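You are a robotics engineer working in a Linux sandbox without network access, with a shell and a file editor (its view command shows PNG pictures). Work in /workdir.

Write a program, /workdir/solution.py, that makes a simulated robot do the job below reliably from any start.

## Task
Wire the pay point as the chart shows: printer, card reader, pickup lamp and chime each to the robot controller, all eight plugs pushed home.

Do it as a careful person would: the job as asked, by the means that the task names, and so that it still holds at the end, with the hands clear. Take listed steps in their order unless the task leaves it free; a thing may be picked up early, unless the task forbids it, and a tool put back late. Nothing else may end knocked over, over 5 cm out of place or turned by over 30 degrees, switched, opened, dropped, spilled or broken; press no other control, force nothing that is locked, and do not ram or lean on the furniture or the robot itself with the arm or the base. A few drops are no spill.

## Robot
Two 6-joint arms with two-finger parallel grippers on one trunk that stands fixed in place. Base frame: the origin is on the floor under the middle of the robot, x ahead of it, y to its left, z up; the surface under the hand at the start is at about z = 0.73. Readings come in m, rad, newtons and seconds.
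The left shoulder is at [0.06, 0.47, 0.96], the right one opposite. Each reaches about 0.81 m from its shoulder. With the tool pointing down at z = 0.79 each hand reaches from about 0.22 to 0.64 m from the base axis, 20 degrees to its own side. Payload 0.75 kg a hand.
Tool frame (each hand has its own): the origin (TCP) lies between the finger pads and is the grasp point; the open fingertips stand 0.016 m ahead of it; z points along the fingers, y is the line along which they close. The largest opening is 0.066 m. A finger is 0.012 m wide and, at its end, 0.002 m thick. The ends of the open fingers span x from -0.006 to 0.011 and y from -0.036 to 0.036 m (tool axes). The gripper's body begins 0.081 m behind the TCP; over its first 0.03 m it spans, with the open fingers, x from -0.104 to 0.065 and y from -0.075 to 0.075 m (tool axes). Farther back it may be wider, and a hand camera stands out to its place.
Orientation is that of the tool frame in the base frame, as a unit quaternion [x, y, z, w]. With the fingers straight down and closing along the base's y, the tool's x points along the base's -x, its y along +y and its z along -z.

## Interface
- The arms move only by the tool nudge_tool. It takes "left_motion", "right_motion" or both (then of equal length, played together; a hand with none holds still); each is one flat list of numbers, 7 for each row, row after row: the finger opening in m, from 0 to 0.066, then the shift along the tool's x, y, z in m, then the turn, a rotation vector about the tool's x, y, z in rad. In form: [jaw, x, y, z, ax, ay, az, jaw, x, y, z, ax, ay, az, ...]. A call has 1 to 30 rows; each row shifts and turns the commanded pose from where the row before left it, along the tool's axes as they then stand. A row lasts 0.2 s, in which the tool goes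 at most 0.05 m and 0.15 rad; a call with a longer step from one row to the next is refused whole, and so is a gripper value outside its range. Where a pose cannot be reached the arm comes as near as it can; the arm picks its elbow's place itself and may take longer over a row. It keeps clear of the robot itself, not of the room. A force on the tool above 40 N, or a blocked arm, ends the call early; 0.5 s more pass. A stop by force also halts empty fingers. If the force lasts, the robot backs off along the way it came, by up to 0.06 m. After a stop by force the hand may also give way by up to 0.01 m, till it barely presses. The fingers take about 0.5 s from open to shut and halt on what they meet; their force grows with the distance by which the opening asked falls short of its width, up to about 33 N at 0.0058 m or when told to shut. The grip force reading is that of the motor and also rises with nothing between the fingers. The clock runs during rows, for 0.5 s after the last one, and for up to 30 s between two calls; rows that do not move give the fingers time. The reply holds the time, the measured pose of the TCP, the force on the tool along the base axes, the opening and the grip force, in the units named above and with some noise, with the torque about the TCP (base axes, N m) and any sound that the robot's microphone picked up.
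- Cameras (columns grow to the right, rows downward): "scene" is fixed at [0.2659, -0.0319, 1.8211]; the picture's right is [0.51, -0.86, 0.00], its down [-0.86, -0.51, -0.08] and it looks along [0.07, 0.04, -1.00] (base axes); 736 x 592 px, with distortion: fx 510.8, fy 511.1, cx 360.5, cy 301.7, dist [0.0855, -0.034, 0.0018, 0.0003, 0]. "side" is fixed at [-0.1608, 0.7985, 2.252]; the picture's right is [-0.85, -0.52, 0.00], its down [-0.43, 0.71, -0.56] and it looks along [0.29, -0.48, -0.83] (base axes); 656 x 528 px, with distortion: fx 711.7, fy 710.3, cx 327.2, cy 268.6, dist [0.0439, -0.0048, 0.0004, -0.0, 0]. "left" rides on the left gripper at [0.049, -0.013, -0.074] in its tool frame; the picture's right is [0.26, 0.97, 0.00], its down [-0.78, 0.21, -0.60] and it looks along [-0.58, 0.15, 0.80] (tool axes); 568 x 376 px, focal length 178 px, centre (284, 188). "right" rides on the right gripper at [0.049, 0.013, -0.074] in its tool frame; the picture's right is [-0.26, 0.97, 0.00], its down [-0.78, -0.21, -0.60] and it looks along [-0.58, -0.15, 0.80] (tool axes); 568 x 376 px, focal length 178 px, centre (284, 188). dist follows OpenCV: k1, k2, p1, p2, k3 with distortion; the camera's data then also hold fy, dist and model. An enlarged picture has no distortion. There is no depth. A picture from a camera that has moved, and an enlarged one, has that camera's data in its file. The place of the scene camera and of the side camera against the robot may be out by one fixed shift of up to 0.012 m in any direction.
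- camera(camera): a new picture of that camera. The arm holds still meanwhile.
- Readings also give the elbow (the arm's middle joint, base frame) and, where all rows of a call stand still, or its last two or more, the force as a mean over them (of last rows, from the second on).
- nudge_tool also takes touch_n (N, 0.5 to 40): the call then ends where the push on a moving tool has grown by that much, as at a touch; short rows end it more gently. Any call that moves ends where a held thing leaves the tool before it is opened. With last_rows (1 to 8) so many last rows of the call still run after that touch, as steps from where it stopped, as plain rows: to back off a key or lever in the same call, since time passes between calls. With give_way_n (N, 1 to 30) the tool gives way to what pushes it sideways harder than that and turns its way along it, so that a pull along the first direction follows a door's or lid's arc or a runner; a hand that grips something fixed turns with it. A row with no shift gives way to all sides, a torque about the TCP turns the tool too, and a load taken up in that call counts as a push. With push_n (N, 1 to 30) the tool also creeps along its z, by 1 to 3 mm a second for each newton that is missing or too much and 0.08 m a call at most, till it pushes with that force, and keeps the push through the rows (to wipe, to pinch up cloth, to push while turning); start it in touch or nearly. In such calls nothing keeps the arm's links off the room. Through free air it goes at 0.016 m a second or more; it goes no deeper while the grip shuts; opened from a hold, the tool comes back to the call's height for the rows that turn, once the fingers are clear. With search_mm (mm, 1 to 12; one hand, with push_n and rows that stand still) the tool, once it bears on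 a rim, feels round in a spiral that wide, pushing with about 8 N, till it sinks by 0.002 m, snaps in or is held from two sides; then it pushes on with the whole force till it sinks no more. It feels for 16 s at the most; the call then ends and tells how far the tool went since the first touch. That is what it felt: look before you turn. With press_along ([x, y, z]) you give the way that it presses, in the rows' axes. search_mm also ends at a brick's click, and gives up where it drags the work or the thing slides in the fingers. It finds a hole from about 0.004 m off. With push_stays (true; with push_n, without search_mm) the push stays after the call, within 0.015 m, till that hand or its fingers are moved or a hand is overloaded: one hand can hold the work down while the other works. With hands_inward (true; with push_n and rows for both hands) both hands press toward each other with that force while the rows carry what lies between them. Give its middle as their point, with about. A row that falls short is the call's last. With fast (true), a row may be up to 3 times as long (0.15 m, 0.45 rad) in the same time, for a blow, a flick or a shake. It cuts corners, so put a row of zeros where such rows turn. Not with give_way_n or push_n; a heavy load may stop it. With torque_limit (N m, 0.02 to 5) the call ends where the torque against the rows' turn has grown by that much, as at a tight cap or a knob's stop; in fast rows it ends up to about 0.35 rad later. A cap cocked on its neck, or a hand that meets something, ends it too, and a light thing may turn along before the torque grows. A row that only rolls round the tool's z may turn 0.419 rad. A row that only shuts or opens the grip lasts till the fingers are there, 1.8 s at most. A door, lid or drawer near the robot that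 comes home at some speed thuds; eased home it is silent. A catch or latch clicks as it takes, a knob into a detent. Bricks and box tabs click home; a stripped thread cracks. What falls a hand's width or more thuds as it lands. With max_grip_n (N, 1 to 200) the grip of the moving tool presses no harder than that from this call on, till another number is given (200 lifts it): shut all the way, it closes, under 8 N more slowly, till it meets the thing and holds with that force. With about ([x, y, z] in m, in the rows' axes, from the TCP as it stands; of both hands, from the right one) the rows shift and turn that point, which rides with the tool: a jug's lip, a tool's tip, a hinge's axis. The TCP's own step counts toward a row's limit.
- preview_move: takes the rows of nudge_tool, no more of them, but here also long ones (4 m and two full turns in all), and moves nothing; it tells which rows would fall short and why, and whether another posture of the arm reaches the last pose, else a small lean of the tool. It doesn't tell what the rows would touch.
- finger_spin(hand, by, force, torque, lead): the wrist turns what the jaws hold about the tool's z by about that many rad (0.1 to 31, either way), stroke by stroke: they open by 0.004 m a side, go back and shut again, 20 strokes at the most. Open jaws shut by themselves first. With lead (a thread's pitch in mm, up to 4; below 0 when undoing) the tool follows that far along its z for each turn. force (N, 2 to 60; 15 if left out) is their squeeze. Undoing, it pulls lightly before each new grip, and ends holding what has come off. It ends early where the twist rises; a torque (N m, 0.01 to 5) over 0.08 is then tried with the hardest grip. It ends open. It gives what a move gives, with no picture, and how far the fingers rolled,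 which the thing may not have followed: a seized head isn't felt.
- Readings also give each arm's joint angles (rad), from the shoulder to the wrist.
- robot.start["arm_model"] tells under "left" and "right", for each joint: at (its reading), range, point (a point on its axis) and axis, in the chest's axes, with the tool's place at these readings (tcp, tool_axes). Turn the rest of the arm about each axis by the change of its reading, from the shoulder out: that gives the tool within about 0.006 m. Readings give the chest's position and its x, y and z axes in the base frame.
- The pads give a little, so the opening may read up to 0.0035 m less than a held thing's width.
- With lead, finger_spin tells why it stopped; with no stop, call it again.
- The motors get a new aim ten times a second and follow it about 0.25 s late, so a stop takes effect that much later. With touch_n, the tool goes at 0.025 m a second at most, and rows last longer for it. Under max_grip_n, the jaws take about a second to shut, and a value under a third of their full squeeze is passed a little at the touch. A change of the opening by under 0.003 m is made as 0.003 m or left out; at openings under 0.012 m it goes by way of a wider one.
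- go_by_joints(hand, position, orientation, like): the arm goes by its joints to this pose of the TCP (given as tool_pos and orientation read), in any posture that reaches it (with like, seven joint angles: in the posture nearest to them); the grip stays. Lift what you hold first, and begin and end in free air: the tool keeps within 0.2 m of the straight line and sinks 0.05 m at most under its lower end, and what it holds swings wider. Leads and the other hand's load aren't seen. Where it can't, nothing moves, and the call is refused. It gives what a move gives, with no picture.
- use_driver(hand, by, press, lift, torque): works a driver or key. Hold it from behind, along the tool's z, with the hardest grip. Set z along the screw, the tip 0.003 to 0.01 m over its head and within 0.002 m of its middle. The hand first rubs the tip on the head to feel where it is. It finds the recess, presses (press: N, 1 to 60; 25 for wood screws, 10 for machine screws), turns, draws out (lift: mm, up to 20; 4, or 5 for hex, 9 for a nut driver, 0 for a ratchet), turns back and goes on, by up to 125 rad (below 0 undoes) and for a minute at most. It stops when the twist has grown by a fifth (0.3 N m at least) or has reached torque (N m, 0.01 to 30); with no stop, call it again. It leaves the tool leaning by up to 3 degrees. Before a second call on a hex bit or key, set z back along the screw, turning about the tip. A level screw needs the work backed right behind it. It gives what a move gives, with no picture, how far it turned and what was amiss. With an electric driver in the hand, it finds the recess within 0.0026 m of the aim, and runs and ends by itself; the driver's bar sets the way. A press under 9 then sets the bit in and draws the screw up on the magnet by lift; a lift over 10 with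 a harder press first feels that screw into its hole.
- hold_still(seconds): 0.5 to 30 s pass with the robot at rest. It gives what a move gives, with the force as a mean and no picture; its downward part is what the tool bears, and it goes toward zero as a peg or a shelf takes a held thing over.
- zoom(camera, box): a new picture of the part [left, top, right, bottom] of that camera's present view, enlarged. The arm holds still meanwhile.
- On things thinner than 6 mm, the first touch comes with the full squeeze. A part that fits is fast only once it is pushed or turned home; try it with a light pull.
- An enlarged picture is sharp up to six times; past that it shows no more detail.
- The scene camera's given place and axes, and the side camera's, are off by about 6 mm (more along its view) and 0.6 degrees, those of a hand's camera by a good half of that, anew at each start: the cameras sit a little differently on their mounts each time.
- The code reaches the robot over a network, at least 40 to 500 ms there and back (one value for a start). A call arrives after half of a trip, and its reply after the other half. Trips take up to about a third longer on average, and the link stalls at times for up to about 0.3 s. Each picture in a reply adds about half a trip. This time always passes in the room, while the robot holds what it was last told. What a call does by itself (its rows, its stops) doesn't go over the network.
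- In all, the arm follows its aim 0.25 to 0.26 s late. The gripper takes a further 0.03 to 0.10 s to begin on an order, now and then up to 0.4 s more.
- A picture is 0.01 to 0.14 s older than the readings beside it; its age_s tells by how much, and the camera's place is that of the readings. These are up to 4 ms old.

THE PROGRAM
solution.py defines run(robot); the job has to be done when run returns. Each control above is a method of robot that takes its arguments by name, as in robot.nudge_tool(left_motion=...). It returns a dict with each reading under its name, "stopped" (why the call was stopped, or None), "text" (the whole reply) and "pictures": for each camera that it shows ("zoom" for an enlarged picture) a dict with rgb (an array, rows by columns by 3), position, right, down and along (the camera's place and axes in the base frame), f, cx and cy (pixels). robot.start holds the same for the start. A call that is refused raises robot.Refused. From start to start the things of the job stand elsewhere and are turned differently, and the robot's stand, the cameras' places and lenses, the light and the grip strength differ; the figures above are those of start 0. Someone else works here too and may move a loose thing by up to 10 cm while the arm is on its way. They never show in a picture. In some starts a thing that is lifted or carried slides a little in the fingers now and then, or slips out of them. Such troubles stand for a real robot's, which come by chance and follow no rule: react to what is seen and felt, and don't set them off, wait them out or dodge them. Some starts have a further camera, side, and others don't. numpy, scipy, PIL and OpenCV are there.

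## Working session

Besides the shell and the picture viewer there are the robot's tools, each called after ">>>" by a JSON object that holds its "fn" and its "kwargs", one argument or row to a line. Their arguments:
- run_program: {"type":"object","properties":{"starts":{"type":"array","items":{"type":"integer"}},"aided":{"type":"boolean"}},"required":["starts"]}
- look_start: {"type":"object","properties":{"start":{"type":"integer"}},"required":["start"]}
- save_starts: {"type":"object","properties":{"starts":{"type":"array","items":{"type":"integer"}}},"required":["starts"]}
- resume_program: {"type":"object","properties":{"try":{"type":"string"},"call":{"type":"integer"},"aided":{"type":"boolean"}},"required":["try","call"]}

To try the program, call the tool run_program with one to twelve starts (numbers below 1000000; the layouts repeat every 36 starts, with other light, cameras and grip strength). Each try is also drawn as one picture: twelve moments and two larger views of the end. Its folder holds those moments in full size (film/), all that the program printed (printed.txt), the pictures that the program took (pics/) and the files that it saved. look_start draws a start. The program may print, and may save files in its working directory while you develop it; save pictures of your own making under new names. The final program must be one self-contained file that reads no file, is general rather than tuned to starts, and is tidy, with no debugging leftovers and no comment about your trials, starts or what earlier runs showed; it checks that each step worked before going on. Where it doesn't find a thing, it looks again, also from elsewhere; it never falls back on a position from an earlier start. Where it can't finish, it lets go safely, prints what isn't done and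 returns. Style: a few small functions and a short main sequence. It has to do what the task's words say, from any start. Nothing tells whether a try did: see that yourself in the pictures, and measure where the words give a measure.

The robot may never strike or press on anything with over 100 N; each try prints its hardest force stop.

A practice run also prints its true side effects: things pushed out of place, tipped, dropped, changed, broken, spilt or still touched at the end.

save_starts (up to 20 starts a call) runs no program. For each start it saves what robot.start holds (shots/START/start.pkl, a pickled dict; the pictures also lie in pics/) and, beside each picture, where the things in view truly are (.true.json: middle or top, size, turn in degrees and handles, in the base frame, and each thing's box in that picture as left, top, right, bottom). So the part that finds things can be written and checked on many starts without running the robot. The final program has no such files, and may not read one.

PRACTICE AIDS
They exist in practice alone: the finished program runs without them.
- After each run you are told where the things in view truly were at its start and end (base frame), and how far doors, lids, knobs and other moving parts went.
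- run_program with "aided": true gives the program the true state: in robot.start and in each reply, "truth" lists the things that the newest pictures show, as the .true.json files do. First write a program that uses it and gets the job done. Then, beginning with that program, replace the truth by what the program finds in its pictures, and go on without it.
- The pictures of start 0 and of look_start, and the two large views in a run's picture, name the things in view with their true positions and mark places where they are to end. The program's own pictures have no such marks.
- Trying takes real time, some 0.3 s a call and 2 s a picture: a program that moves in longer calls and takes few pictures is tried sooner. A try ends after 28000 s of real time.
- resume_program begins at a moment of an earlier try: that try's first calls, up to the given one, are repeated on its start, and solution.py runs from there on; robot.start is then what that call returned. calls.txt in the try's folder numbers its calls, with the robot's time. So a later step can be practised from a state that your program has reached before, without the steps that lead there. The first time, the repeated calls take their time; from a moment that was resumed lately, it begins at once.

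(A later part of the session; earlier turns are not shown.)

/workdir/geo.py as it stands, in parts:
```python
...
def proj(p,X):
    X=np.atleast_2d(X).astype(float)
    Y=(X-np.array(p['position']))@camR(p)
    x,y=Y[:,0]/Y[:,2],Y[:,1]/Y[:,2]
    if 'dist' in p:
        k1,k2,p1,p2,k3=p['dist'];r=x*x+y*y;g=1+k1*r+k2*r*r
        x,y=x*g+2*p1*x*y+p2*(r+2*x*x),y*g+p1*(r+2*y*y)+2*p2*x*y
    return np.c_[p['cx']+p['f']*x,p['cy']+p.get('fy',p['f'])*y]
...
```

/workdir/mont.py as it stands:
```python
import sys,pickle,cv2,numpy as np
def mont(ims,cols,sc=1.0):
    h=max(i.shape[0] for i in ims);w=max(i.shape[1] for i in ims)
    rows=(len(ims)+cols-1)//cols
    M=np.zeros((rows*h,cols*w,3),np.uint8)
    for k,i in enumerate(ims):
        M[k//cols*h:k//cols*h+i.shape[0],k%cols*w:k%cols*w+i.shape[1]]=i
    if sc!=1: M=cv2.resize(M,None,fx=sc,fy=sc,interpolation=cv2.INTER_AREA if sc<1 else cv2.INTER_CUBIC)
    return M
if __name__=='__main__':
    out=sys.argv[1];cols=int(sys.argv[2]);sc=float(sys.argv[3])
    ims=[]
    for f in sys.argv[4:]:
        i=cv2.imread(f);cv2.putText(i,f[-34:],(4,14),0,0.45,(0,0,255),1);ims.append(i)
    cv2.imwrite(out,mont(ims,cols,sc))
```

View /workdir/v/a.png

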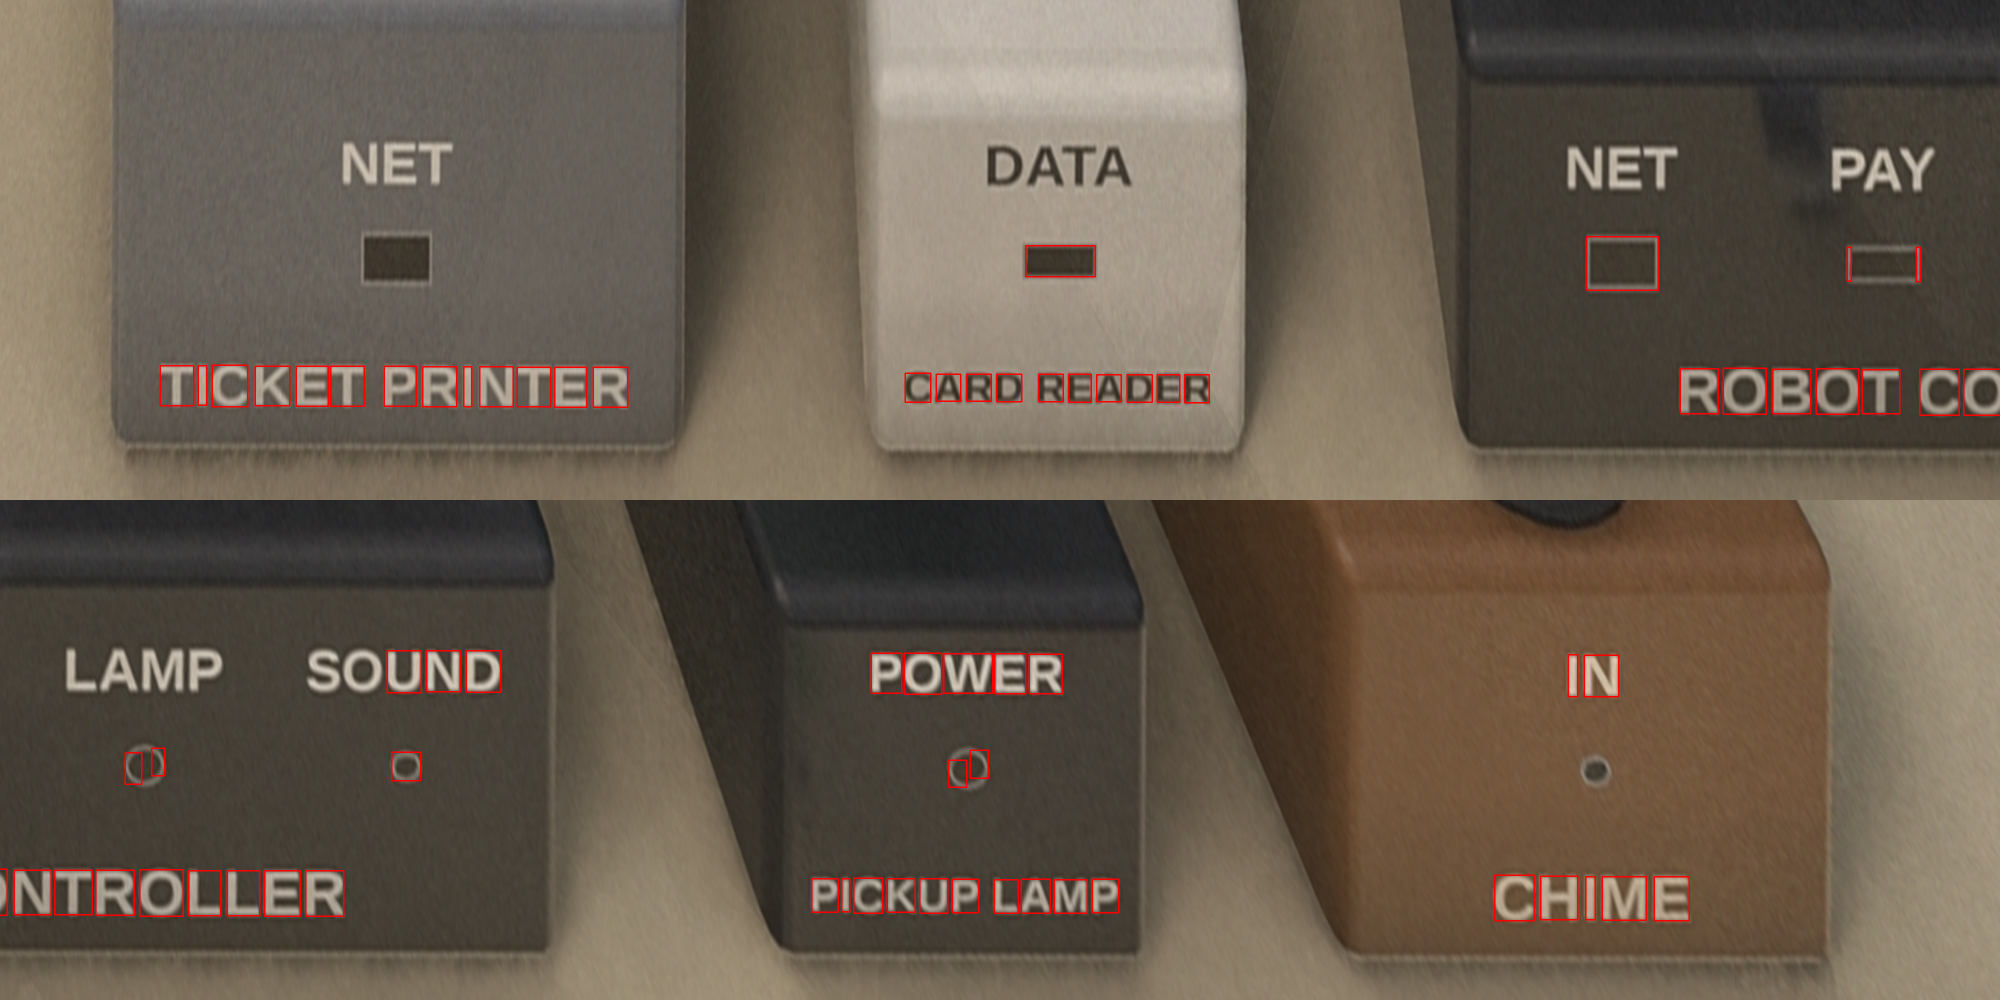

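```bash
cd /workdir; cat > vis.py <<'E'
import cv2
import numpy as np
from PIL import Image, ImageDraw, ImageFont
from scipy.optimize import least_squares
from scipy.spatial.transform import Rotation as Rot

MM = 0.001
X, Y, Z = np.eye(3)
# text, middle y, middle z, letter height (mm), ink
LABELS = [("TICKET PRINTER", 323.5, 12.5, 8.0, 1), ("CARD READER", 190.9, 12.5, 5.7, -1),
          ("ROBOT CONTROLLER", 0, 12.5, 8.8, 1), ("PICKUP LAMP", -190.7, 12.5, 6.6, 1),
          ("CHIME", -316, 12.5, 8.8, 1), ("NET", 323.5, 56.8, 8.2, 1), ("DATA", 190.9, 56.8, 8.2, -1),
          ("NET", 78.5, 56.8, 8.2, 1), ("PAY", 26.2, 56.8, 8.2, 1), ("LAMP", -26.2, 56.8, 8.2, 1),
          ("SOUND", -78.5, 56.8, 8.2, 1), ("POWER", -190.7, 56.8, 7.9, 1), ("IN", -316, 56.8, 8.2, 1)]
TYPE = dict(A=(1479, 51, 1425), B=(1479, 137, 1386), C=(1479, 84, 1423), D=(1479, 137, 1393), E=(1366, 137, 1286),
            H=(1479, 137, 1341), I=(569, 137, 432), K=(1479, 137, 1460), L=(1251, 137, 1188), M=(1706, 137, 1569),
            N=(1479, 137, 1341), O=(1593, 84, 1507), P=(1366, 137, 1296), R=(1479, 137, 1437), S=(1366, 59, 1286),
            T=(1251, 23, 1229), U=(1479, 123, 1353), W=(1933, 2, 1931), Y=(1366, 35, 1333))
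KERN = dict(AT=-152, TA=-152, PA=-152, AY=-188)
SOCK=[(323.5,37.5,13.6,10,1),(190.9,37.5,13.6,6,-1),(78.5,37.5,13.6,10,1),(26.2,37.5,13.8,6.6,1),(-26.2,37.5,7.2,0,1),(-78.5,37.5,5.2,0,1),(-190.7,37.5,7.2,0,1),(-316,37.5,5.2,0,1)]

def letters():
    out=[]
    for w,(text,y,z,h,ink) in enumerate(LABELS):
        s=h/1409;pen=0;row=[]
        for i,c in enumerate(text):
            if c==' ': pen+=569;continue
            a,l,r=TYPE[c];row.append((c,pen+l,pen+r));pen+=a+KERN.get(text[i:i+2],0)
        mid=(row[0][1]+row[-1][2])/2
        out+=[(c,y-((l+r)/2-mid)*s,z,(r-l)*s,h*(1.03 if c in 'COS' else 1),ink,w) for c,l,r in row]
    return out

def glyph(c,stroke=7):
    im=Image.new('L',(400,400));ImageDraw.Draw(im).text((60,60),c,fill=255,font=ImageFont.load_default(200),stroke_width=stroke,stroke_fill=255)
    return np.asarray(im.crop(im.getbbox()),np.float32)/255

RES=0.2
def canvas(L,stroke=7):
    C=np.zeros((int(80/RES),int(800/RES)),np.float32)
    for c,y,z,w,h,ink,_ in L:
        g=cv2.GaussianBlur(np.pad(glyph(c,stroke),8),(0,0),1.5);sx,sy=w/RES/(g.shape[1]-16),h/RES/(g.shape[0]-16)
        M=np.array([[sx,0,(400-y)/RES-sx*(g.shape[1]-1)/2],[0,sy,(75-z)/RES-sy*(g.shape[0]-1)/2]])
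        C+=ink*cv2.warpAffine(g,M,C.shape[::-1])
    yy,zz=np.meshgrid(400-np.arange(C.shape[1])*RES,75-np.arange(C.shape[0])*RES)
    for y,z,w,h,ink in SOCK:
        d=np.maximum(abs(yy-y)-w/2,abs(zz-z)-h/2) if h else np.hypot(yy-y,zz-z)-w/2
        if ink>0: C+=np.clip((0.35-abs(d))/RES+.5,0,1)
        else: C-=np.clip(-d/RES+.5,0,1)
    return C

class View:
    def __init__(s,p):
        s.rgb=p['rgb'];s.pos=np.array(p['position'],float)
        s.rot=Rot.from_matrix(np.array([p['right'],p['down'],p['along']],float).T).as_matrix()
        s.K=np.array([[p['f'],0,p['cx']],[0,p.get('fy',p['f']),p['cy']],[0,0,1.]])
        s.grey=s.rgb.astype(np.float32).mean(2)
    def project(s,P):
        q=(np.asarray(P)-s.pos)@s.rot@s.K.T
        return q[...,:2]/q[...,2:]
    def flat(s,img,o,u,v,size,**k):
        H=s.K@s.rot.T@np.c_[u,v,o-s.pos]
        return cv2.warpPerspective(img,H,size,flags=cv2.INTER_CUBIC|cv2.WARP_INVERSE_MAP,**k)
    def sees(s,P,m=0):
        uv=s.project(P)
        return (((np.asarray(P)-s.pos)@s.rot[:,2]>0.01)&(uv>m).all(-1)&(uv<np.array(s.grey.shape[::-1])-1-m).all(-1))

def peak(R):
    _,v,_,(i,j)=cv2.minMaxLoc(R)
    if not(0<i<R.shape[1]-1 and 0<j<R.shape[0]-1): return 0,np.zeros(2)
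    sub=lambda a,b,c:0.5*(a-c)/min(a-2*b+c,-1e-9)
    return v,np.array([i+sub(*R[j,i-1:i+2]),j+sub(*R[j-1:j+2,i])])-(np.array(R.shape[::-1])-1)/2

def match(view,C,mark,reach,res):
    y,z,w,h=mark;c=np.array([0,y,z])*MM
    if not view.sees(c+np.array([[0,a*w/2,b*h/2] for a in(-1,1) for b in(-1,1)])*MM).all(): return 0,None
    n=np.array([int(w/2/res),int(h/2/res)]);k=int(reach/res)+1
    J=np.array([np.linalg.norm(view.project(c+e*MM)-view.project(c)) for e in(Y,Z)])
    sig=np.hypot(0.7/J,0.15)/RES
    W=int(w/2/RES+12),int(h/2/RES+12)
    T=cv2.GaussianBlur(cv2.getRectSubPix(C,(2*W[0]+1,2*W[1]+1),((400-y)/RES,(75-z)/RES)),(0,0),sig[0],sigmaY=sig[1])
    q=res/RES
    T=cv2.warpAffine(T,np.array([[q,0,W[0]-q*n[0]],[0,q,W[1]-q*n[1]]]),tuple(2*n+1),flags=cv2.INTER_LINEAR|cv2.WARP_INVERSE_MAP)
    P=view.flat(view.grey,c+(Y*(n[0]+k)+Z*(n[1]+k))*res*MM,-Y*res*MM,-Z*res*MM,tuple(2*(n+k)+1),borderMode=cv2.BORDER_REPLICATE)
    v,d=peak(cv2.matchTemplate(P,T,cv2.TM_CCOEFF_NORMED))
    return v,view.project(c-(Y*d[0]+Z*d[1])*res*MM)

def solve(view,P,uv,sig,prior):
    p0,R0=view.pos.copy(),view.rot.copy()
    def f(x):
        view.pos=p0+x[:3];view.rot=Rot.from_rotvec(x[3:]).as_matrix()@R0
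        return np.r_[((view.project(P)-uv)/sig).ravel(),x/prior]
    r=least_squares(f,np.zeros(6),loss='soft_l1',x_scale=prior);e=f(r.x)
    return np.linalg.norm(e[:-6].reshape(-1,2),axis=1)*sig

def chunks(L):
    out=[]
    for w in range(len(LABELS)):
        l=[a for a in L if a[6]==w]
        for part in np.array_split(np.arange(len(l)),max(1,round(len(l)/4))):
            a,b=l[part[0]],l[part[-1]];y0,y1=a[1]+a[3]/2,b[1]-b[3]/2
            out.append(((y0+y1)/2,a[2],y0-y1+3,a[4]+5))
    return out

def coarse(view,C,CH,reach,scales,rolls):
    res=0.8;small=cv2.resize(cv2.GaussianBlur(C,(0,0),3),None,fx=RES/res,fy=RES/res,interpolation=cv2.INTER_NEAREST)
    p0,R0=view.pos.copy(),view.rot.copy();best=(0,)
    ky,kz=int(reach[0]/res),int(reach[1]/res)
    mid=np.array([0,p0[1],0.04])
    for sc in scales:
      for ro in rolls:
        Q=Rot.from_rotvec(X*ro).as_matrix()
        view.pos=mid+Q@(p0-mid)*sc;view.rot=Q@R0
        P=view.flat(view.grey,np.array([0,400+ky*res,75+kz*res])*MM,-Y*res*MM,-Z*res*MM,(small.shape[1]+2*ky,small.shape[0]+2*kz))
        P=P+np.random.default_rng(0).normal(0,2,P.shape).astype(np.float32)
        maps=[]
        for y,z,w,h in CH:
            i,j,a,b=int((400-y-w/2)/res),int((75-z-h/2)/res),int(w/res),int(h/res)
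            maps.append(cv2.matchTemplate(P[j:j+b+2*kz,i:i+a+2*ky],small[j:j+b,i:i+a],cv2.TM_CCOEFF_NORMED))
        S=sum(cv2.dilate(np.maximum(m-0.5,0)**2,np.ones((13,13))) for m in maps)
        _,v,_,(i,j)=cv2.minMaxLoc(cv2.blur(S,(7,7)))
        if v>best[0]:
            pts=[];uv=[]
            for (y,z,w,h),m in zip(CH,maps):
                i0,j0=max(i-10,0),max(j-10,0);_,s,_,(a,b)=cv2.minMaxLoc(m[j0:j+11,i0:i+11])
                if s>0.6: pts.append(np.array([0,y,z])*MM);uv.append(view.project(np.array([0,y-(i0+a-ky)*res,z-(j0+b-kz)*res])*MM))
            best=(v,pts,uv,view.pos+np.array([0,i-ky,j-kz])*res*MM,view.rot)
    if best[0]==0 or len(best[1])<2: view.pos,view.rot=p0,R0;return 0
    view.pos,view.rot=best[3:]
    solve(view,np.array(best[1]),np.array(best[2]),1.5,np.array([.02]*3+[.05]*3))
    return best[0]

def fine(view,C,marks):
    for reach,res,thr in((3,0.4,0.65),(1.2,0.25,0.7),(0.8,0.2,0.7)):
        F=[(i,*match(view,C,m,reach,res)) for i,m in enumerate(marks)]
        F=[a for a in F if a[1]>thr]
        if len(F)<5: return [],None
        P=np.array([[0,*marks[a[0]][:2]] for a in F])*MM
        e=solve(view,P,np.array([a[2] for a in F]),0.4,np.array([.02]*3+[.1]*3))
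    return F,e
E
cat > loc1.py <<'E'
from vis import *
import pickle,time,sys
from mont import mont
np.set_printoptions(precision=2,suppress=True,linewidth=200)
L=letters();C=canvas(L);CH=chunks(L)
marks=[(a[1],a[2],a[3]+1.6,a[4]+2.4) for a in L]+[(y,z,w+3,(h or w)+3) for y,z,w,h,_ in SOCK]
cv2.imwrite('v/b.png',np.vstack([C[:,:2000],C[:,2000:]])*120+128)
out=[]
for s in (24,4,18):
    log=pickle.load(open(f'runs/004_start{s}/log.pkl','rb'))
    last=None
    for r in log:
        if 'cmd' in r: last=r
        if 'zoom' not in r.get('pictures',{}): continue
        p=r['pictures']['zoom'];v=View(p);v.pos=v.pos-[0.55,-0.04,0.73];p0,R0=v.pos.copy(),v.rot.copy()
        t=time.time()
        sc=coarse(v,C,CH,(150,100 if r['cam']=='scene' else 50),(0.85,1,1.18) if r['cam']!='scene' else (1,),(-.07,0,.07));t1=time.time()
        F,e=fine(v,C,marks)
        print(s,r['cam'],f'{sc:.2f}',len(F),F and f'ncc {np.mean([a[1] for a in F]):.2f} e {np.median(e):.2f} {e.max():.2f}',(v.pos-p0)*1000,np.degrees(Rot.from_matrix(v.rot@R0.T).as_rotvec()),f'{t1-t:.2f} {time.time()-t1:.2f}')
        if len(F)>8: out.append(dict(s=s,cam=r['cam'],F=F,e=e,pos=v.pos,rot=v.rot,K=v.K,p0=p0,R0=R0,last={k:x for k,x in last.items() if k!='pictures'}))
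pickle.dump(out,open('loc1.pkl','wb'))
E
python3 loc1.py
```

```text
24 scene 0.49 26 ncc 0.91 e 0.85 2.18 [ 3.11 18.12 -5.37] [-0.98  0.55 -0.17] 0.11 0.04
24 scene 0.40 24 ncc 0.90 e 0.42 2.08 [ 16.34   3.47 -13.84] [-0.44  0.86  0.09] 0.10 0.04
24 scene 0.49 25 ncc 0.92 e 1.05 2.41 [ 1.28 13.6  -2.94] [-0.78  0.53 -0.08] 0.10 0.05
24 scene 0.12 14 ncc 0.90 e 0.99 1.68 [ 23.57  36.51 -25.22] [-1.72  0.92 -0.55] 0.10 0.04
24 scene 0.15 7 ncc 0.95 e 0.09 0.16 [-28.75  48.58  14.92] [-1.53 -0.19 -0.48] 0.10 0.03
24 left 0.00 0 [] [0. 0. 0.] [0. 0. 0.] 0.15 0.01
24 left 0.12 17 ncc 0.94 e 0.21 2.57 [  9.21  11.88 -11.02] [ 5.83 -4.17 -1.21] 0.16 0.03
24 left 0.23 16 ncc 0.94 e 0.17 0.34 [  7.63  15.74 -12.27] [ 5.18 -3.66 -2.4 ] 0.16 0.05
24 left 0.49 33 ncc 0.92 e 0.42 1.77 [20.08 15.49 -5.08] [ 4.76 -2.7  -1.95] 0.17 0.05
24 left 0.39 18 ncc 0.90 e 0.14 1.74 [ -1.57  23.73 -38.2 ] [  4.6  -11.6   -2.58] 0.16 0.06
24 left 0.27 25 ncc 0.91 e 0.38 1.57 [15.79 20.64 -4.37] [ 4.47 -1.02 -2.85] 0.17 0.06
24 left 0.26 18 ncc 0.93 e 0.80 1.55 [18.2  19.63 -4.83] [ 4.48 -2.28 -2.63] 0.17 0.05
24 left 0.24 21 ncc 0.94 e 0.52 1.48 [18.38 16.85 -5.48] [ 4.4  -3.38 -1.83] 0.17 0.07
24 right 0.28 10 ncc 0.94 e 0.42 1.13 [ 1.92 16.19 -0.17] [ 0.93 -0.07 -1.51] 0.17 0.02
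24 right 0.39 15 ncc 0.94 e 0.64 1.48 [ -2.73 -11.84 -17.7 ] [ 3.72 -3.07  3.15] 0.17 0.04
24 right 0.32 13 ncc 0.92 e 0.38 1.47 [ 1.29 20.87 -2.16] [ 0.69  0.   -2.08] 0.17 0.04
24 right 0.62 27 ncc 0.94 e 0.69 1.34 [-1.24 13.06 -1.69] [ 1.22 -0.31 -1.07] 0.18 0.07
24 right 0.95 28 ncc 0.94 e 0.47 0.97 [-2.17 11.79 -2.84] [ 1.35 -0.09 -0.84] 0.18 0.08
24 right 0.80 24 ncc 0.94 e 0.45 1.00 [-1.83 13.19 -2.91] [ 1.34 -0.29 -0.76] 0.17 0.08
24 right 0.79 32 ncc 0.92 e 0.34 1.14 [-0.69 12.6  -1.05] [ 1.33  0.09 -0.84] 0.17 0.08
24 right 0.74 20 ncc 0.93 e 0.48 1.41 [-10.42   2.6   -4.66] [ 2.2  -1.93  0.44] 0.17 0.08
4 scene 0.56 22 ncc 0.93 e 0.66 2.50 [-3.81 10.28  1.71] [-0.32 -0.25 -0.04] 0.11 0.04
4 scene 0.70 28 ncc 0.94 e 0.46 2.72 [ 8.88  4.71 -7.96] [-0.14  0.07  0.03] 0.11 0.04
4 scene 0.98 26 ncc 0.95 e 1.05 2.74 [-1.61 24.32  0.67] [-0.79 -0.18 -0.25] 0.11 0.05
4 scene 0.60 26 ncc 0.94 e 0.94 2.46 [ 12.08  28.02 -17.54] [-1.11  0.03 -0.4 ] 0.10 0.05
4 scene 0.43 15 ncc 0.95 e 0.70 1.92 [-0.72 17.57  0.66] [-0.5  -0.15 -0.11] 0.10 0.04
4 left 0.00 0 [] [0. 0. 0.] [0. 0. 0.] 0.16 0.01
4 left 0.15 19 ncc 0.95 e 0.22 2.20 [ 7.69 -1.79 -2.49] [ 2.75 -4.37  1.08] 0.17 0.04
4 left 0.16 28 ncc 0.92 e 0.33 1.46 [14.09  5.03  1.85] [ 2.63 -1.76  0.41] 0.17 0.05
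4 left 0.19 34 ncc 0.93 e 0.40 1.52 [14.77  2.35  1.41] [ 1.08 -3.37  0.  ] 0.17 0.06
4 left 0.23 25 ncc 0.93 e 0.25 1.50 [12.55 10.2  -1.02] [ 1.02 -3.35 -0.67] 0.18 0.07
4 left 0.18 33 ncc 0.93 e 0.50 2.10 [11.65  9.04  2.69] [ 1.52 -2.54  0.31] 0.18 0.06
4 left 0.25 20 ncc 0.95 e 0.69 1.83 [10.61  9.95  0.64] [ 1.11 -2.73 -0.16] 0.17 0.05
4 left 0.81 19 ncc 0.95 e 0.56 1.05 [ 7.76 11.52 -2.51] [ 0.6  -3.89 -0.55] 0.16 0.07
4 right 0.34 7 ncc 0.98 e 0.09 0.15 [ -8.1   -4.61 -17.47] [ 2.61 -3.97  1.32] 0.18 0.03
4 right 0.61 15 ncc 0.97 e 0.65 1.56 [  2.12 -20.79 -21.97] [ 3.47 -2.74  3.89] 0.20 0.04
4 right 0.66 15 ncc 0.96 e 0.46 1.32 [ -9.24 -15.55 -21.34] [ 3.06 -3.93  3.25] 0.19 0.04
4 right 0.98 26 ncc 0.96 e 0.53 1.37 [ 4.15  6.32 -7.39] [ 0.89 -0.49 -0.41] 0.18 0.07
4 right 1.93 30 ncc 0.95 e 0.46 1.00 [ 4.07  4.16 -8.28] [ 0.77 -0.11 -0.05] 0.18 0.08
4 right 1.55 23 ncc 0.96 e 0.41 1.10 [ 4.39  3.66 -9.65] [ 0.66 -0.4   0.11] 0.18 0.08
4 right 1.58 33 ncc 0.96 e 0.45 1.27 [ 5.85  5.1  -8.07] [ 0.83 -0.17  0.1 ] 0.17 0.07
4 right 1.08 25 ncc 0.95 e 0.38 1.20 [ 1.29  9.61 -8.6 ] [ 0.43 -1.05 -0.8 ] 0.17 0.08
18 scene 0.52 16 ncc 0.97 e 0.19 0.76 [-19.43  11.99  11.63] [ 0.22 -0.49 -0.6 ] 0.10 0.03
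18 scene 0.37 20 ncc 0.94 e 0.60 2.29 [  2.76  22.83 -10.61] [ 0.09  0.16 -0.7 ] 0.10 0.03
18 scene 0.71 24 ncc 0.95 e 1.17 2.76 [-4.41 28.46 -4.6 ] [-0.21 -0.08 -0.79] 0.10 0.05
18 scene 0.16 11 ncc 0.94 e 0.98 2.91 [  4.9   -7.72 -13.75] [ 1.45  0.21 -0.17] 0.10 0.04
18 scene 0.20 14 ncc 0.93 e 0.85 3.45 [  2.07  25.06 -12.72] [-0.07  0.08 -0.75] 0.10 0.03
18 left 0.29 16 ncc 0.96 e 0.34 0.74 [ -1.58   7.37 -14.25] [-1.56 -3.58 -6.97] 0.16 0.03
18 left 0.60 28 ncc 0.95 e 0.37 1.44 [-0.85 -5.44 -1.62] [ 0.12 -1.19 -3.51] 0.17 0.05
18 left 0.33 27 ncc 0.93 e 0.24 1.05 [ -3.91  -9.86 -10.51] [ 0.85 -4.59 -2.33] 0.17 0.05
18 left 0.42 34 ncc 0.92 e 0.42 1.48 [-3.29 -5.87 -4.03] [-0.51 -1.95 -3.89] 0.17 0.06
18 left 0.36 26 ncc 0.93 e 0.32 1.13 [-5.07  3.27 -8.66] [-1.32 -3.69 -5.07] 0.17 0.07
18 left 0.78 32 ncc 0.94 e 0.47 1.73 [-0.78 -3.72 -1.08] [-0.52 -3.26 -2.95] 0.16 0.07
18 left 0.74 22 ncc 0.96 e 0.79 1.54 [-4.69 -0.04 -2.49] [-1.14 -3.51 -4.31] 0.17 0.05
18 left 0.95 24 ncc 0.95 e 0.64 1.45 [-7.85 -6.21 -4.82] [-0.58 -3.46 -2.98] 0.16 0.07
18 right 0.37 11 ncc 0.97 e 0.48 1.22 [ 7.71 16.27  0.18] [-0.37 -1.06  1.79] 0.17 0.02
18 right 0.61 14 ncc 0.94 e 0.52 1.10 [  0.7   -1.47 -13.75] [ 2.01 -2.95  4.95] 0.17 0.04
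18 right 0.67 16 ncc 0.95 e 0.45 1.27 [ 3.45 22.44 -2.97] [-0.25 -0.66  1.32] 0.17 0.04
18 right 0.82 22 ncc 0.95 e 0.52 1.38 [ 3.18 16.04 -2.69] [ 0.57 -1.28  2.31] 0.17 0.07
18 right 1.08 28 ncc 0.94 e 0.43 1.17 [-1.95 10.4  -4.77] [ 1.04 -1.5   3.19] 0.17 0.08
18 right 1.16 23 ncc 0.95 e 0.41 0.84 [-3.02 18.47 -7.57] [ 0.46 -1.97  2.08] 0.17 0.08
18 right 1.71 35 ncc 0.96 e 0.39 1.49 [ 0.43 18.76 -1.68] [ 0.39 -1.3   1.92] 0.17 0.07
18 right 1.32 27 ncc 0.95 e 0.32 0.99 [-0.38 21.52 -2.7 ] [ 0.49 -2.07  1.18] 0.16 0.08[ WARN:0@0.713] global loadsave.cpp:1063 imwrite_ Unsupported depth image for selected encoder is fallbacked to CV_8U.
```

View /workdir/v/b.png

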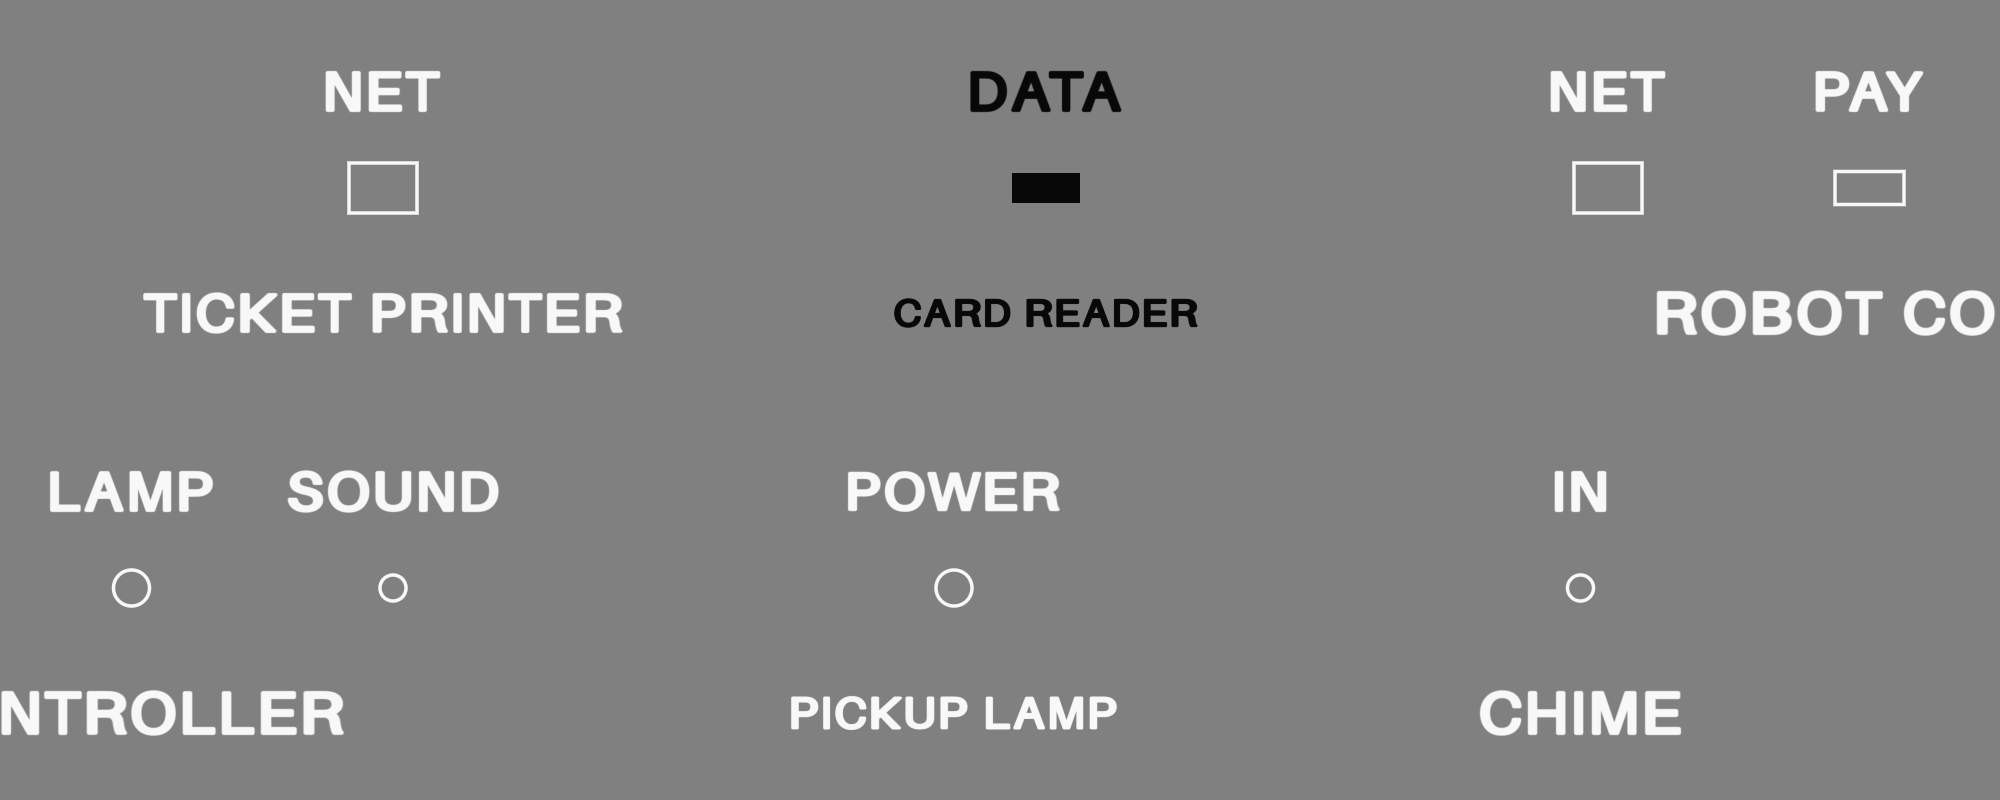

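```bash
cd /workdir; cat > ba.py <<'E'
from vis import *
import vis,pickle
from scipy.sparse import lil_matrix
np.set_printoptions(precision=2,suppress=True,linewidth=200)
D=pickle.load(open('loc1.pkl','rb'))
L=letters();nL=len(L);nw=len(LABELS)
dev=lambda y:int(np.argmin(abs(np.array([323,191,78,-78,-191,-316])-y)))
devs=np.array([[0,1,2,2,3,4][dev(y)] for y in [LABELS[a[6]][1] for a in L]+[s[0] for s in SOCK]])
wi=np.array([a[6] for a in L]);rel=np.array([(a[1]-LABELS[a[6]][1])/LABELS[a[6]][3] for a in L])
w0=np.array([l[1:4] for l in LABELS]);s0=np.array([s[:2] for s in SOCK])
def pts(m):
    w=w0+m[:3*nw].reshape(-1,3);s=s0+m[3*nw:3*nw+16].reshape(-1,2);dx=m[3*nw+16:]
    yz=np.r_[np.c_[w[wi,0]+rel*w[wi,2],w[wi,1]],s]
    return np.c_[dx[devs],yz],w,s,dx
nm=3*nw+16+5
def f(x,det=False):
    P,w,s,dx=pts(x[:nm]);out=[];dd=[]
    for k,d in enumerate(D):
        t=x[nm+6*k:nm+6*k+6];pos=d['pos']+t[:3]*MM;R=Rot.from_rotvec(t[3:]*.005).as_matrix()@d['rot']
        ids=[a[0] for a in d['F']];uv=np.array([a[2] for a in d['F']])
        q=(P[ids]*MM-pos)@R@d['K'].T;e=q[:,:2]/q[:,2:]-uv
        out.append(e.ravel()/0.2)
        if d['cam']=='scene': out.append(t[:3]*0.01)
        else: out.append(t[:3]*0.001)
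        r=np.c_[uv,np.ones(len(uv))]@np.linalg.inv(d['K']).T@R.T;hit=pos+r*((P[ids,0]*MM-pos[0])/r[:,0])[:,None]
        dd.append((ids,(hit/MM-P[ids])[:,1:],np.linalg.norm(e,axis=1)))
    if det: return dd
    out.append([dx[2]*100,w[2,0]*100,(w[2,1]-12.5)*100,(s[0,0]-s[7,0]-SPAN)*100,(w[0,1]-w[4,1])*30,(dx[0]-dx[4])*30,(dx[0]+dx[4]-dx[1]-dx[3])*0.0])
    return np.concatenate(out)
SPAN=640
r=least_squares(f,np.zeros(nm+6*len(D)),loss='soft_l1',max_nfev=30)
P,w,s,dx=pts(r.x[:nm])
for l,a in zip(LABELS,w): print(l[0],a)
print(s,dx)
dd=f(r.x,True)
print('median px',np.median(np.concatenate([d[2] for d in dd])))
acc={}
for (ids,e,_),d in zip(dd,D):
    for i,a in zip(ids,e): acc.setdefault(i,[]).append(a)
print(' '.join(f"{L[i][0] if i<nL else 's'}{np.median(acc[i],0)}" for i in sorted(acc)))
E
python3 ba.py
```

```text
TICKET PRINTER [323.73  12.09   7.89]
CARD READER [190.96  12.14   5.74]
ROBOT CONTROLLER [-0.   11.95  8.59]
PICKUP LAMP [-190.44   12.09    6.35]
CHIME [-315.88   12.13    8.52]
NET [323.47  56.47   7.92]
DATA [190.8   56.47   7.85]
NET [78.48 56.42  7.82]
PAY [26.16 56.18  7.85]
LAMP [-26.17  56.4    7.84]
SOUND [-78.18  56.4    7.74]
POWER [-190.71   56.22    7.49]
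IN [-315.94   56.48    7.9 ]
[[ 323.73   37.79]
 [ 190.73   37.7 ]
 [  78.6    37.55]
 [  26.22   37.52]
 [ -26.17   37.79]
 [ -78.54   37.86]
 [-190.73   37.72]
 [-316.27   37.23]] [-0.28 -0.17  0.   -0.11 -0.26]
median px 0.21753193312842978
T[-0.11 -0.07] I[-0.13  0.01] C[0.05 0.  ] K[-0.07  0.25] E[-0.02  0.02] T[-0.06 -0.02] P[ 0.05 -0.1 ] R[ 0.16 -0.11] I[0.01 0.04] N[-0.05  0.02] T[-0.1  -0.01] E[0.01 0.03] R[-0.01 -0.07] C[-0.02  0.06] A[-0.05 -0.03] R[ 0.07 -0.05] D[-0.05  0.03] R[ 0.11 -0.04] E[0.04 0.04] A[-0.09 -0.01] D[-0.08  0.03] E[0.   0.06] R[ 0.09 -0.05] R[0.17 0.  ] O[0.13 0.04] B[0.04 0.01] O[0.06 0.05] T[-0.11  0.  ] C[-0.1   0.02] O[-0.01  0.02] N[-0.06  0.03] T[ 0.04 -0.03] R[ 0.25 -0.04] O[0.06 0.02] L[0.08 0.04] L[-0.06  0.06] E[0.01 0.05] R[ 0.03 -0.02] P[ 0.26 -0.06] I[0.27 0.08] C[ 0.06 -0.01] K[-0.09  0.14] U[-0.22 -0.09] P[-0.24 -0.17] L[0.05 0.04] A[ 0.04 -0.06] M[0.03 0.24] P[ 0.08 -0.13] C[ 0.04 -0.05] H[0.03 0.07] I[-0.07 -0.02] M[0.09 0.14] E[ 0.02 -0.08] N[-0.07 -0.02] E[-0.01  0.05] T[ 0.   -0.03] D[0.03 0.07] A[ 0.03 -0.08] T[0.03 0.06] A[-0.01 -0.08] N[-0.01  0.  ] E[-0.01  0.06] T[-0.02 -0.04] P[-0.01 -0.05] A[-0.01 -0.07] Y[-0.02  0.26] L[0.01 0.09] A[ 0.01 -0.17] M[-0.02  0.19] P[-0.   -0.15] S[-0.1  -0.02] O[-0.04 -0.01] U[0.06 0.03] N[ 0.1  -0.03] D[-0.19 -0.  ] O[-0.03  0.08] W[-0.05  0.16] E[0.07 0.14] R[-0.27 -0.66] I[-0.06  0.02] N[-0.05 -0.01] s[-0.03 -0.16] s[-0.02 -0.05] s[ 0.03 -0.04] s[ 0.   -0.04] s[-0.02 -0.26] s[-0.02  0.05] s[-0.06  0.08] s[-0.15  0.01]
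```

```bash
cd /workdir; cat > setmodel.py <<'E'
import re,sys
def setm(w,s):
    import vis
    src=open('vis.py').read()
    a=src.index('LABELS = ');b=src.index('TYPE = ')
    src=src[:a]+'LABELS = '+repr([(l[0],round(float(x[0]),2),round(float(x[1]),2),round(float(x[2]),2),l[4]) for l,x in zip(vis.LABELS,w)])+'\n'+src[b:]
    src=re.sub(r'SOCK=.*','SOCK='+repr([(round(float(x[0]),2),round(float(x[1]),2),*o[2:]) for o,x in zip(vis.SOCK,s)]),src,count=1)
    open('vis.py','w').write(src)
E
python3 - <<'E'
s=open('ba.py').read()
s=s.replace("w[2,0]*100,(w[2,1]-12.5)*100,(s[0,0]-s[7,0]-SPAN)*100","w[2,0]*30,(s[2:6,1].mean()-38)*30,(s[0,0]-s[7,0]-SPAN)*30").replace('SPAN=640','SPAN=641.5').replace("loss='soft_l1',max_nfev=30","loss='soft_l1',f_scale=2,max_nfev=60,x_scale='jac'")
s+="\nimport setmodel;setmodel.setm(w,s)\n"
open('ba.py','w').write(s)
E
sed -i 's/def canvas(L,stroke=7)/def canvas(L,stroke=5)/' vis.py
python3 ba.py >/dev/null; python3 loc1.py > /dev/null 2>&1; python3 ba.py >/dev/null;  python3 loc1.py 2>&1 | grep -v scene; python3 ba.py
```

```text
[ WARN:0@0.661] global loadsave.cpp:1063 imwrite_ Unsupported depth image for selected encoder is fallbacked to CV_8U.
24 left 0.00 0 [] [0. 0. 0.] [0. 0. 0.] 0.16 0.01
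24 left 0.19 20 ncc 0.94 e 0.10 0.38 [20.25 20.91 -3.85] [ 4.61 -1.21 -3.12] 0.17 0.03
24 left 0.37 28 ncc 0.92 e 0.12 0.31 [18.02 21.01 -4.27] [ 4.57 -0.32 -3.26] 0.17 0.05
24 left 0.55 38 ncc 0.92 e 0.12 0.76 [20.6  18.7  -1.95] [ 4.42 -1.74 -2.61] 0.16 0.06
24 left 0.27 34 ncc 0.93 e 0.12 0.34 [19.9  19.01 -2.7 ] [ 4.42 -1.48 -2.77] 0.16 0.06
24 left 0.27 36 ncc 0.92 e 0.12 0.47 [16.61 19.8  -2.94] [ 4.55 -0.38 -2.71] 0.16 0.05
24 left 0.48 33 ncc 0.95 e 0.11 0.80 [19.02 18.05 -3.04] [ 4.66 -1.46 -2.23] 0.16 0.05
24 left 0.52 43 ncc 0.95 e 0.12 0.42 [20.14 16.9  -1.68] [ 4.37 -2.18 -1.91] 0.17 0.06
24 right 0.29 10 ncc 0.95 e 0.09 0.25 [-1.07 11.49 -0.93] [ 1.27 -0.38 -1.03] 0.17 0.02
24 right 0.59 23 ncc 0.95 e 0.11 0.41 [-0.27 13.96 -0.27] [ 1.32 -0.06 -0.94] 0.16 0.04
24 right 0.60 24 ncc 0.94 e 0.10 0.27 [-0.97 13.67 -0.61] [ 1.35  0.19 -0.92] 0.17 0.04
24 right 0.85 42 ncc 0.94 e 0.12 0.73 [-0.59 12.2   0.82] [ 1.28  0.33 -1.04] 0.17 0.06
24 right 1.28 54 ncc 0.93 e 0.09 0.44 [-1.44 12.26 -0.3 ] [ 1.3   0.48 -0.97] 0.17 0.08
24 right 1.20 47 ncc 0.93 e 0.10 0.43 [-0.44 14.35 -0.09] [ 1.27  0.4  -0.97] 0.17 0.08
24 right 1.19 57 ncc 0.94 e 0.10 0.41 [-0.37 12.74  0.31] [ 1.29  0.47 -0.9 ] 0.16 0.08
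24 right 0.90 28 ncc 0.93 e 0.18 0.40 [-0.35 10.26  2.82] [ 1.32  0.33 -0.82] 0.17 0.08
4 left 0.15 10 ncc 0.95 e 0.13 0.50 [19.03  2.84  5.2 ] [ 0.9  -2.22 -1.4 ] 0.18 0.03
4 left 0.30 22 ncc 0.94 e 0.11 0.35 [17.06  7.49  2.97] [ 1.56 -1.93 -0.66] 0.19 0.04
4 left 0.26 31 ncc 0.92 e 0.14 0.33 [15.26  8.24  2.58] [ 2.23 -1.29 -0.11] 0.18 0.06
4 left 0.39 39 ncc 0.93 e 0.10 0.50 [15.04  5.08  4.36] [ 0.8  -2.49 -0.52] 0.17 0.06
4 left 0.13 37 ncc 0.93 e 0.11 0.36 [14.52  6.92  4.04] [ 1.38 -1.89 -0.01] 0.17 0.07
4 left 0.37 41 ncc 0.94 e 0.12 0.53 [12.96  7.05  3.25] [ 1.8  -2.06  0.73] 0.17 0.06
4 left 0.46 34 ncc 0.96 e 0.10 0.43 [11.68  6.61  2.76] [ 1.55 -1.81  0.74] 0.17 0.06
4 left 0.35 44 ncc 0.95 e 0.12 0.40 [11.07  6.53  3.49] [ 0.99 -2.08  0.6 ] 0.17 0.07
4 right 0.32 9 ncc 0.97 e 0.10 0.20 [ 4.    5.7  -4.99] [ 1.45 -0.42 -0.37] 0.18 0.03
4 right 0.89 23 ncc 0.97 e 0.10 0.46 [ 3.33  4.55 -4.88] [ 1.08  0.18 -0.2 ] 0.17 0.04
4 right 0.87 23 ncc 0.97 e 0.12 0.29 [ 3.58  4.25 -5.27] [ 0.93  0.37 -0.2 ] 0.17 0.04
4 right 1.23 40 ncc 0.96 e 0.12 0.56 [ 4.97  4.85 -4.55] [ 1.02  0.25 -0.29] 0.17 0.06
4 right 2.13 55 ncc 0.95 e 0.08 0.70 [ 4.88  4.61 -5.65] [ 0.71  0.5  -0.18] 0.17 0.08
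4 right 1.66 44 ncc 0.96 e 0.09 0.25 [ 6.08  4.85 -6.18] [ 0.58  0.47 -0.12] 0.17 0.08
4 right 1.54 51 ncc 0.96 e 0.09 0.44 [ 6.75  5.7  -5.93] [ 0.73  0.42 -0.02] 0.17 0.07
4 right 0.93 36 ncc 0.94 e 0.10 0.58 [ 6.91  6.15 -5.2 ] [ 0.82  0.21 -0.23] 0.17 0.08
18 left 0.42 17 ncc 0.96 e 0.17 0.46 [ 1.84 -3.28 -3.28] [-0.47 -0.26 -4.35] 0.17 0.03
18 left 0.63 32 ncc 0.95 e 0.10 0.53 [ 1.22 -2.33 -1.65] [-0.21 -0.81 -4.05] 0.18 0.05
18 left 0.26 28 ncc 0.94 e 0.10 0.34 [ 1.94 -2.09 -1.2 ] [-0.24 -1.79 -3.63] 0.24 0.05
18 left 0.43 42 ncc 0.93 e 0.12 0.64 [-2.48 -4.7  -0.86] [-0.63 -1.01 -4.06] 0.19 0.07
18 left 0.65 34 ncc 0.93 e 0.12 0.32 [-2.39 -3.85 -0.  ] [-0.75 -1.47 -3.72] 0.18 0.07
18 left 0.91 47 ncc 0.95 e 0.13 0.43 [-0.33 -4.    0.12] [-0.55 -2.78 -2.89] 0.19 0.07
18 left 0.87 35 ncc 0.96 e 0.11 0.45 [-3.09 -4.69  0.3 ] [-0.56 -2.41 -3.11] 0.19 0.06
18 left 1.18 46 ncc 0.96 e 0.12 0.72 [-6.14 -4.36  0.46] [-0.84 -2.07 -3.37] 0.18 0.08
18 right 0.42 11 ncc 0.97 e 0.10 0.22 [ 5.45 12.66  0.27] [-0.14 -1.18  2.09] 0.18 0.03
18 right 0.78 22 ncc 0.95 e 0.10 0.39 [ 4.25 14.71 -1.2 ] [ 0.45 -0.49  2.32] 0.18 0.04
18 right 0.85 28 ncc 0.96 e 0.12 0.81 [ 3.07 16.08 -0.94] [ 0.34 -0.23  2.23] 0.19 0.05
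18 right 1.03 41 ncc 0.95 e 0.12 0.55 [ 3.79 16.21 -0.53] [ 0.53 -0.7   2.19] 0.18 0.08
18 right 1.35 46 ncc 0.95 e 0.10 0.71 [ 1.95 17.16 -0.  ] [ 0.52 -0.27  2.21] 0.19 0.08
18 right 1.25 41 ncc 0.95 e 0.10 0.37 [ 1.77 17.81 -0.78] [ 0.56 -0.31  2.22] 0.18 0.08
18 right 1.62 53 ncc 0.96 e 0.10 0.45 [ 2.44 17.77 -0.17] [ 0.51 -0.7   2.12] 0.17 0.07
18 right 1.15 37 ncc 0.95 e 0.10 0.28 [ 3.48 17.76 -0.27] [ 0.9  -1.19  1.79] 0.16 0.08
TICKET PRINTER [324.06  11.6    7.83]
CARD READER [191.29  11.7    5.76]
ROBOT CONTROLLER [ 0.   11.7   8.54]
PICKUP LAMP [-191.23   11.65    6.22]
CHIME [-317.16   11.62    8.56]
NET [323.68  56.33   7.81]
DATA [191.18  56.31   7.85]
NET [78.44 56.49  7.82]
PAY [26.1  56.28  7.81]
LAMP [-26.19  56.44   7.83]
SOUND [-78.1   56.45   7.54]
POWER [-191.33   56.36    7.13]
IN [-317.13   56.35    7.91]
[[ 323.82   37.9 ]
 [ 191.13   37.97]
 [  78.58   38.02]
 [  26.21   38.01]
 [ -26.17   38.  ]
 [ -78.56   37.96]
 [-191.37   37.9 ]
 [-317.68   36.97]] [0.06 0.05 0.   0.04 0.07]
median px 0.11237125100549064
T[ 0.01 -0.05] I[-0.04  0.  ] C[0.1  0.01] K[-0.06  0.25] E[-0.02  0.01] T[-0.02 -0.02] P[ 0.03 -0.11] R[ 0.08 -0.13] I[-0.03  0.04] N[-0.05  0.05] T[-0.06  0.01] E[0.04 0.04] R[ 0.05 -0.11] C[-0.03  0.08] A[-0.03 -0.03] R[ 0.07 -0.08] D[-0.02  0.05] R[ 0.09 -0.07] E[0.02 0.07] A[-0.08 -0.03] D[-0.08  0.05] E[-0.04  0.07] R[ 0.09 -0.08] R[ 0.08 -0.03] O[0.01 0.03] B[-0.05 -0.02] O[0.03 0.02] T[-0.05  0.03] C[-0.06  0.01] O[0.   0.01] N[-0.06  0.03] T[-0.01  0.02] R[ 0.19 -0.04] O[-0.03  0.  ] L[-0.   -0.01] L[-0.14 -0.03] E[-0.03  0.01] R[ 0.18 -0.06] P[ 0.01 -0.05] I[0.02 0.03] C[0.02 0.01] K[-0.02  0.21] U[-0.04 -0.09] P[-0.13 -0.06] L[ 0.05 -0.01] A[ 0.07 -0.06] M[0.05 0.16] P[-0.08 -0.09] C[-0.   -0.06] H[0.03 0.06] I[-0.05 -0.03] M[0.04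 0.14] E[-0.01 -0.07] N[-0.01  0.01] E[0.01 0.02] T[-0.02 -0.02] D[-0.04  0.08] A[ 0.04 -0.05] T[0.   0.07] A[-0.01 -0.04] N[-0.01 -0.01] E[-0.01  0.02] T[-0.01 -0.01] P[-0.02 -0.08] A[ 0.01 -0.08] Y[-0.01  0.23] L[0.02 0.05] A[-0.01 -0.14] M[-0.02  0.23] P[ 0.   -0.06] S[-0.    0.04] O[0.04 0.04] U[-0.   -0.06] N[0.03 0.01] D[-0.01 -0.  ] P[ 0.03 -0.02] O[0.05 0.05] W[-0.1   0.05] E[-0.05  0.04] R[ 0.08 -0.06] I[-0.    0.01] N[-0.01  0.01] s[0.06 0.03] s[0.04 0.02] s[0.05 0.02] s[0.02 0.03] s[0.01 0.02] s[-0.02  0.05] s[-0.05  0.05] s[0. 0.]
```

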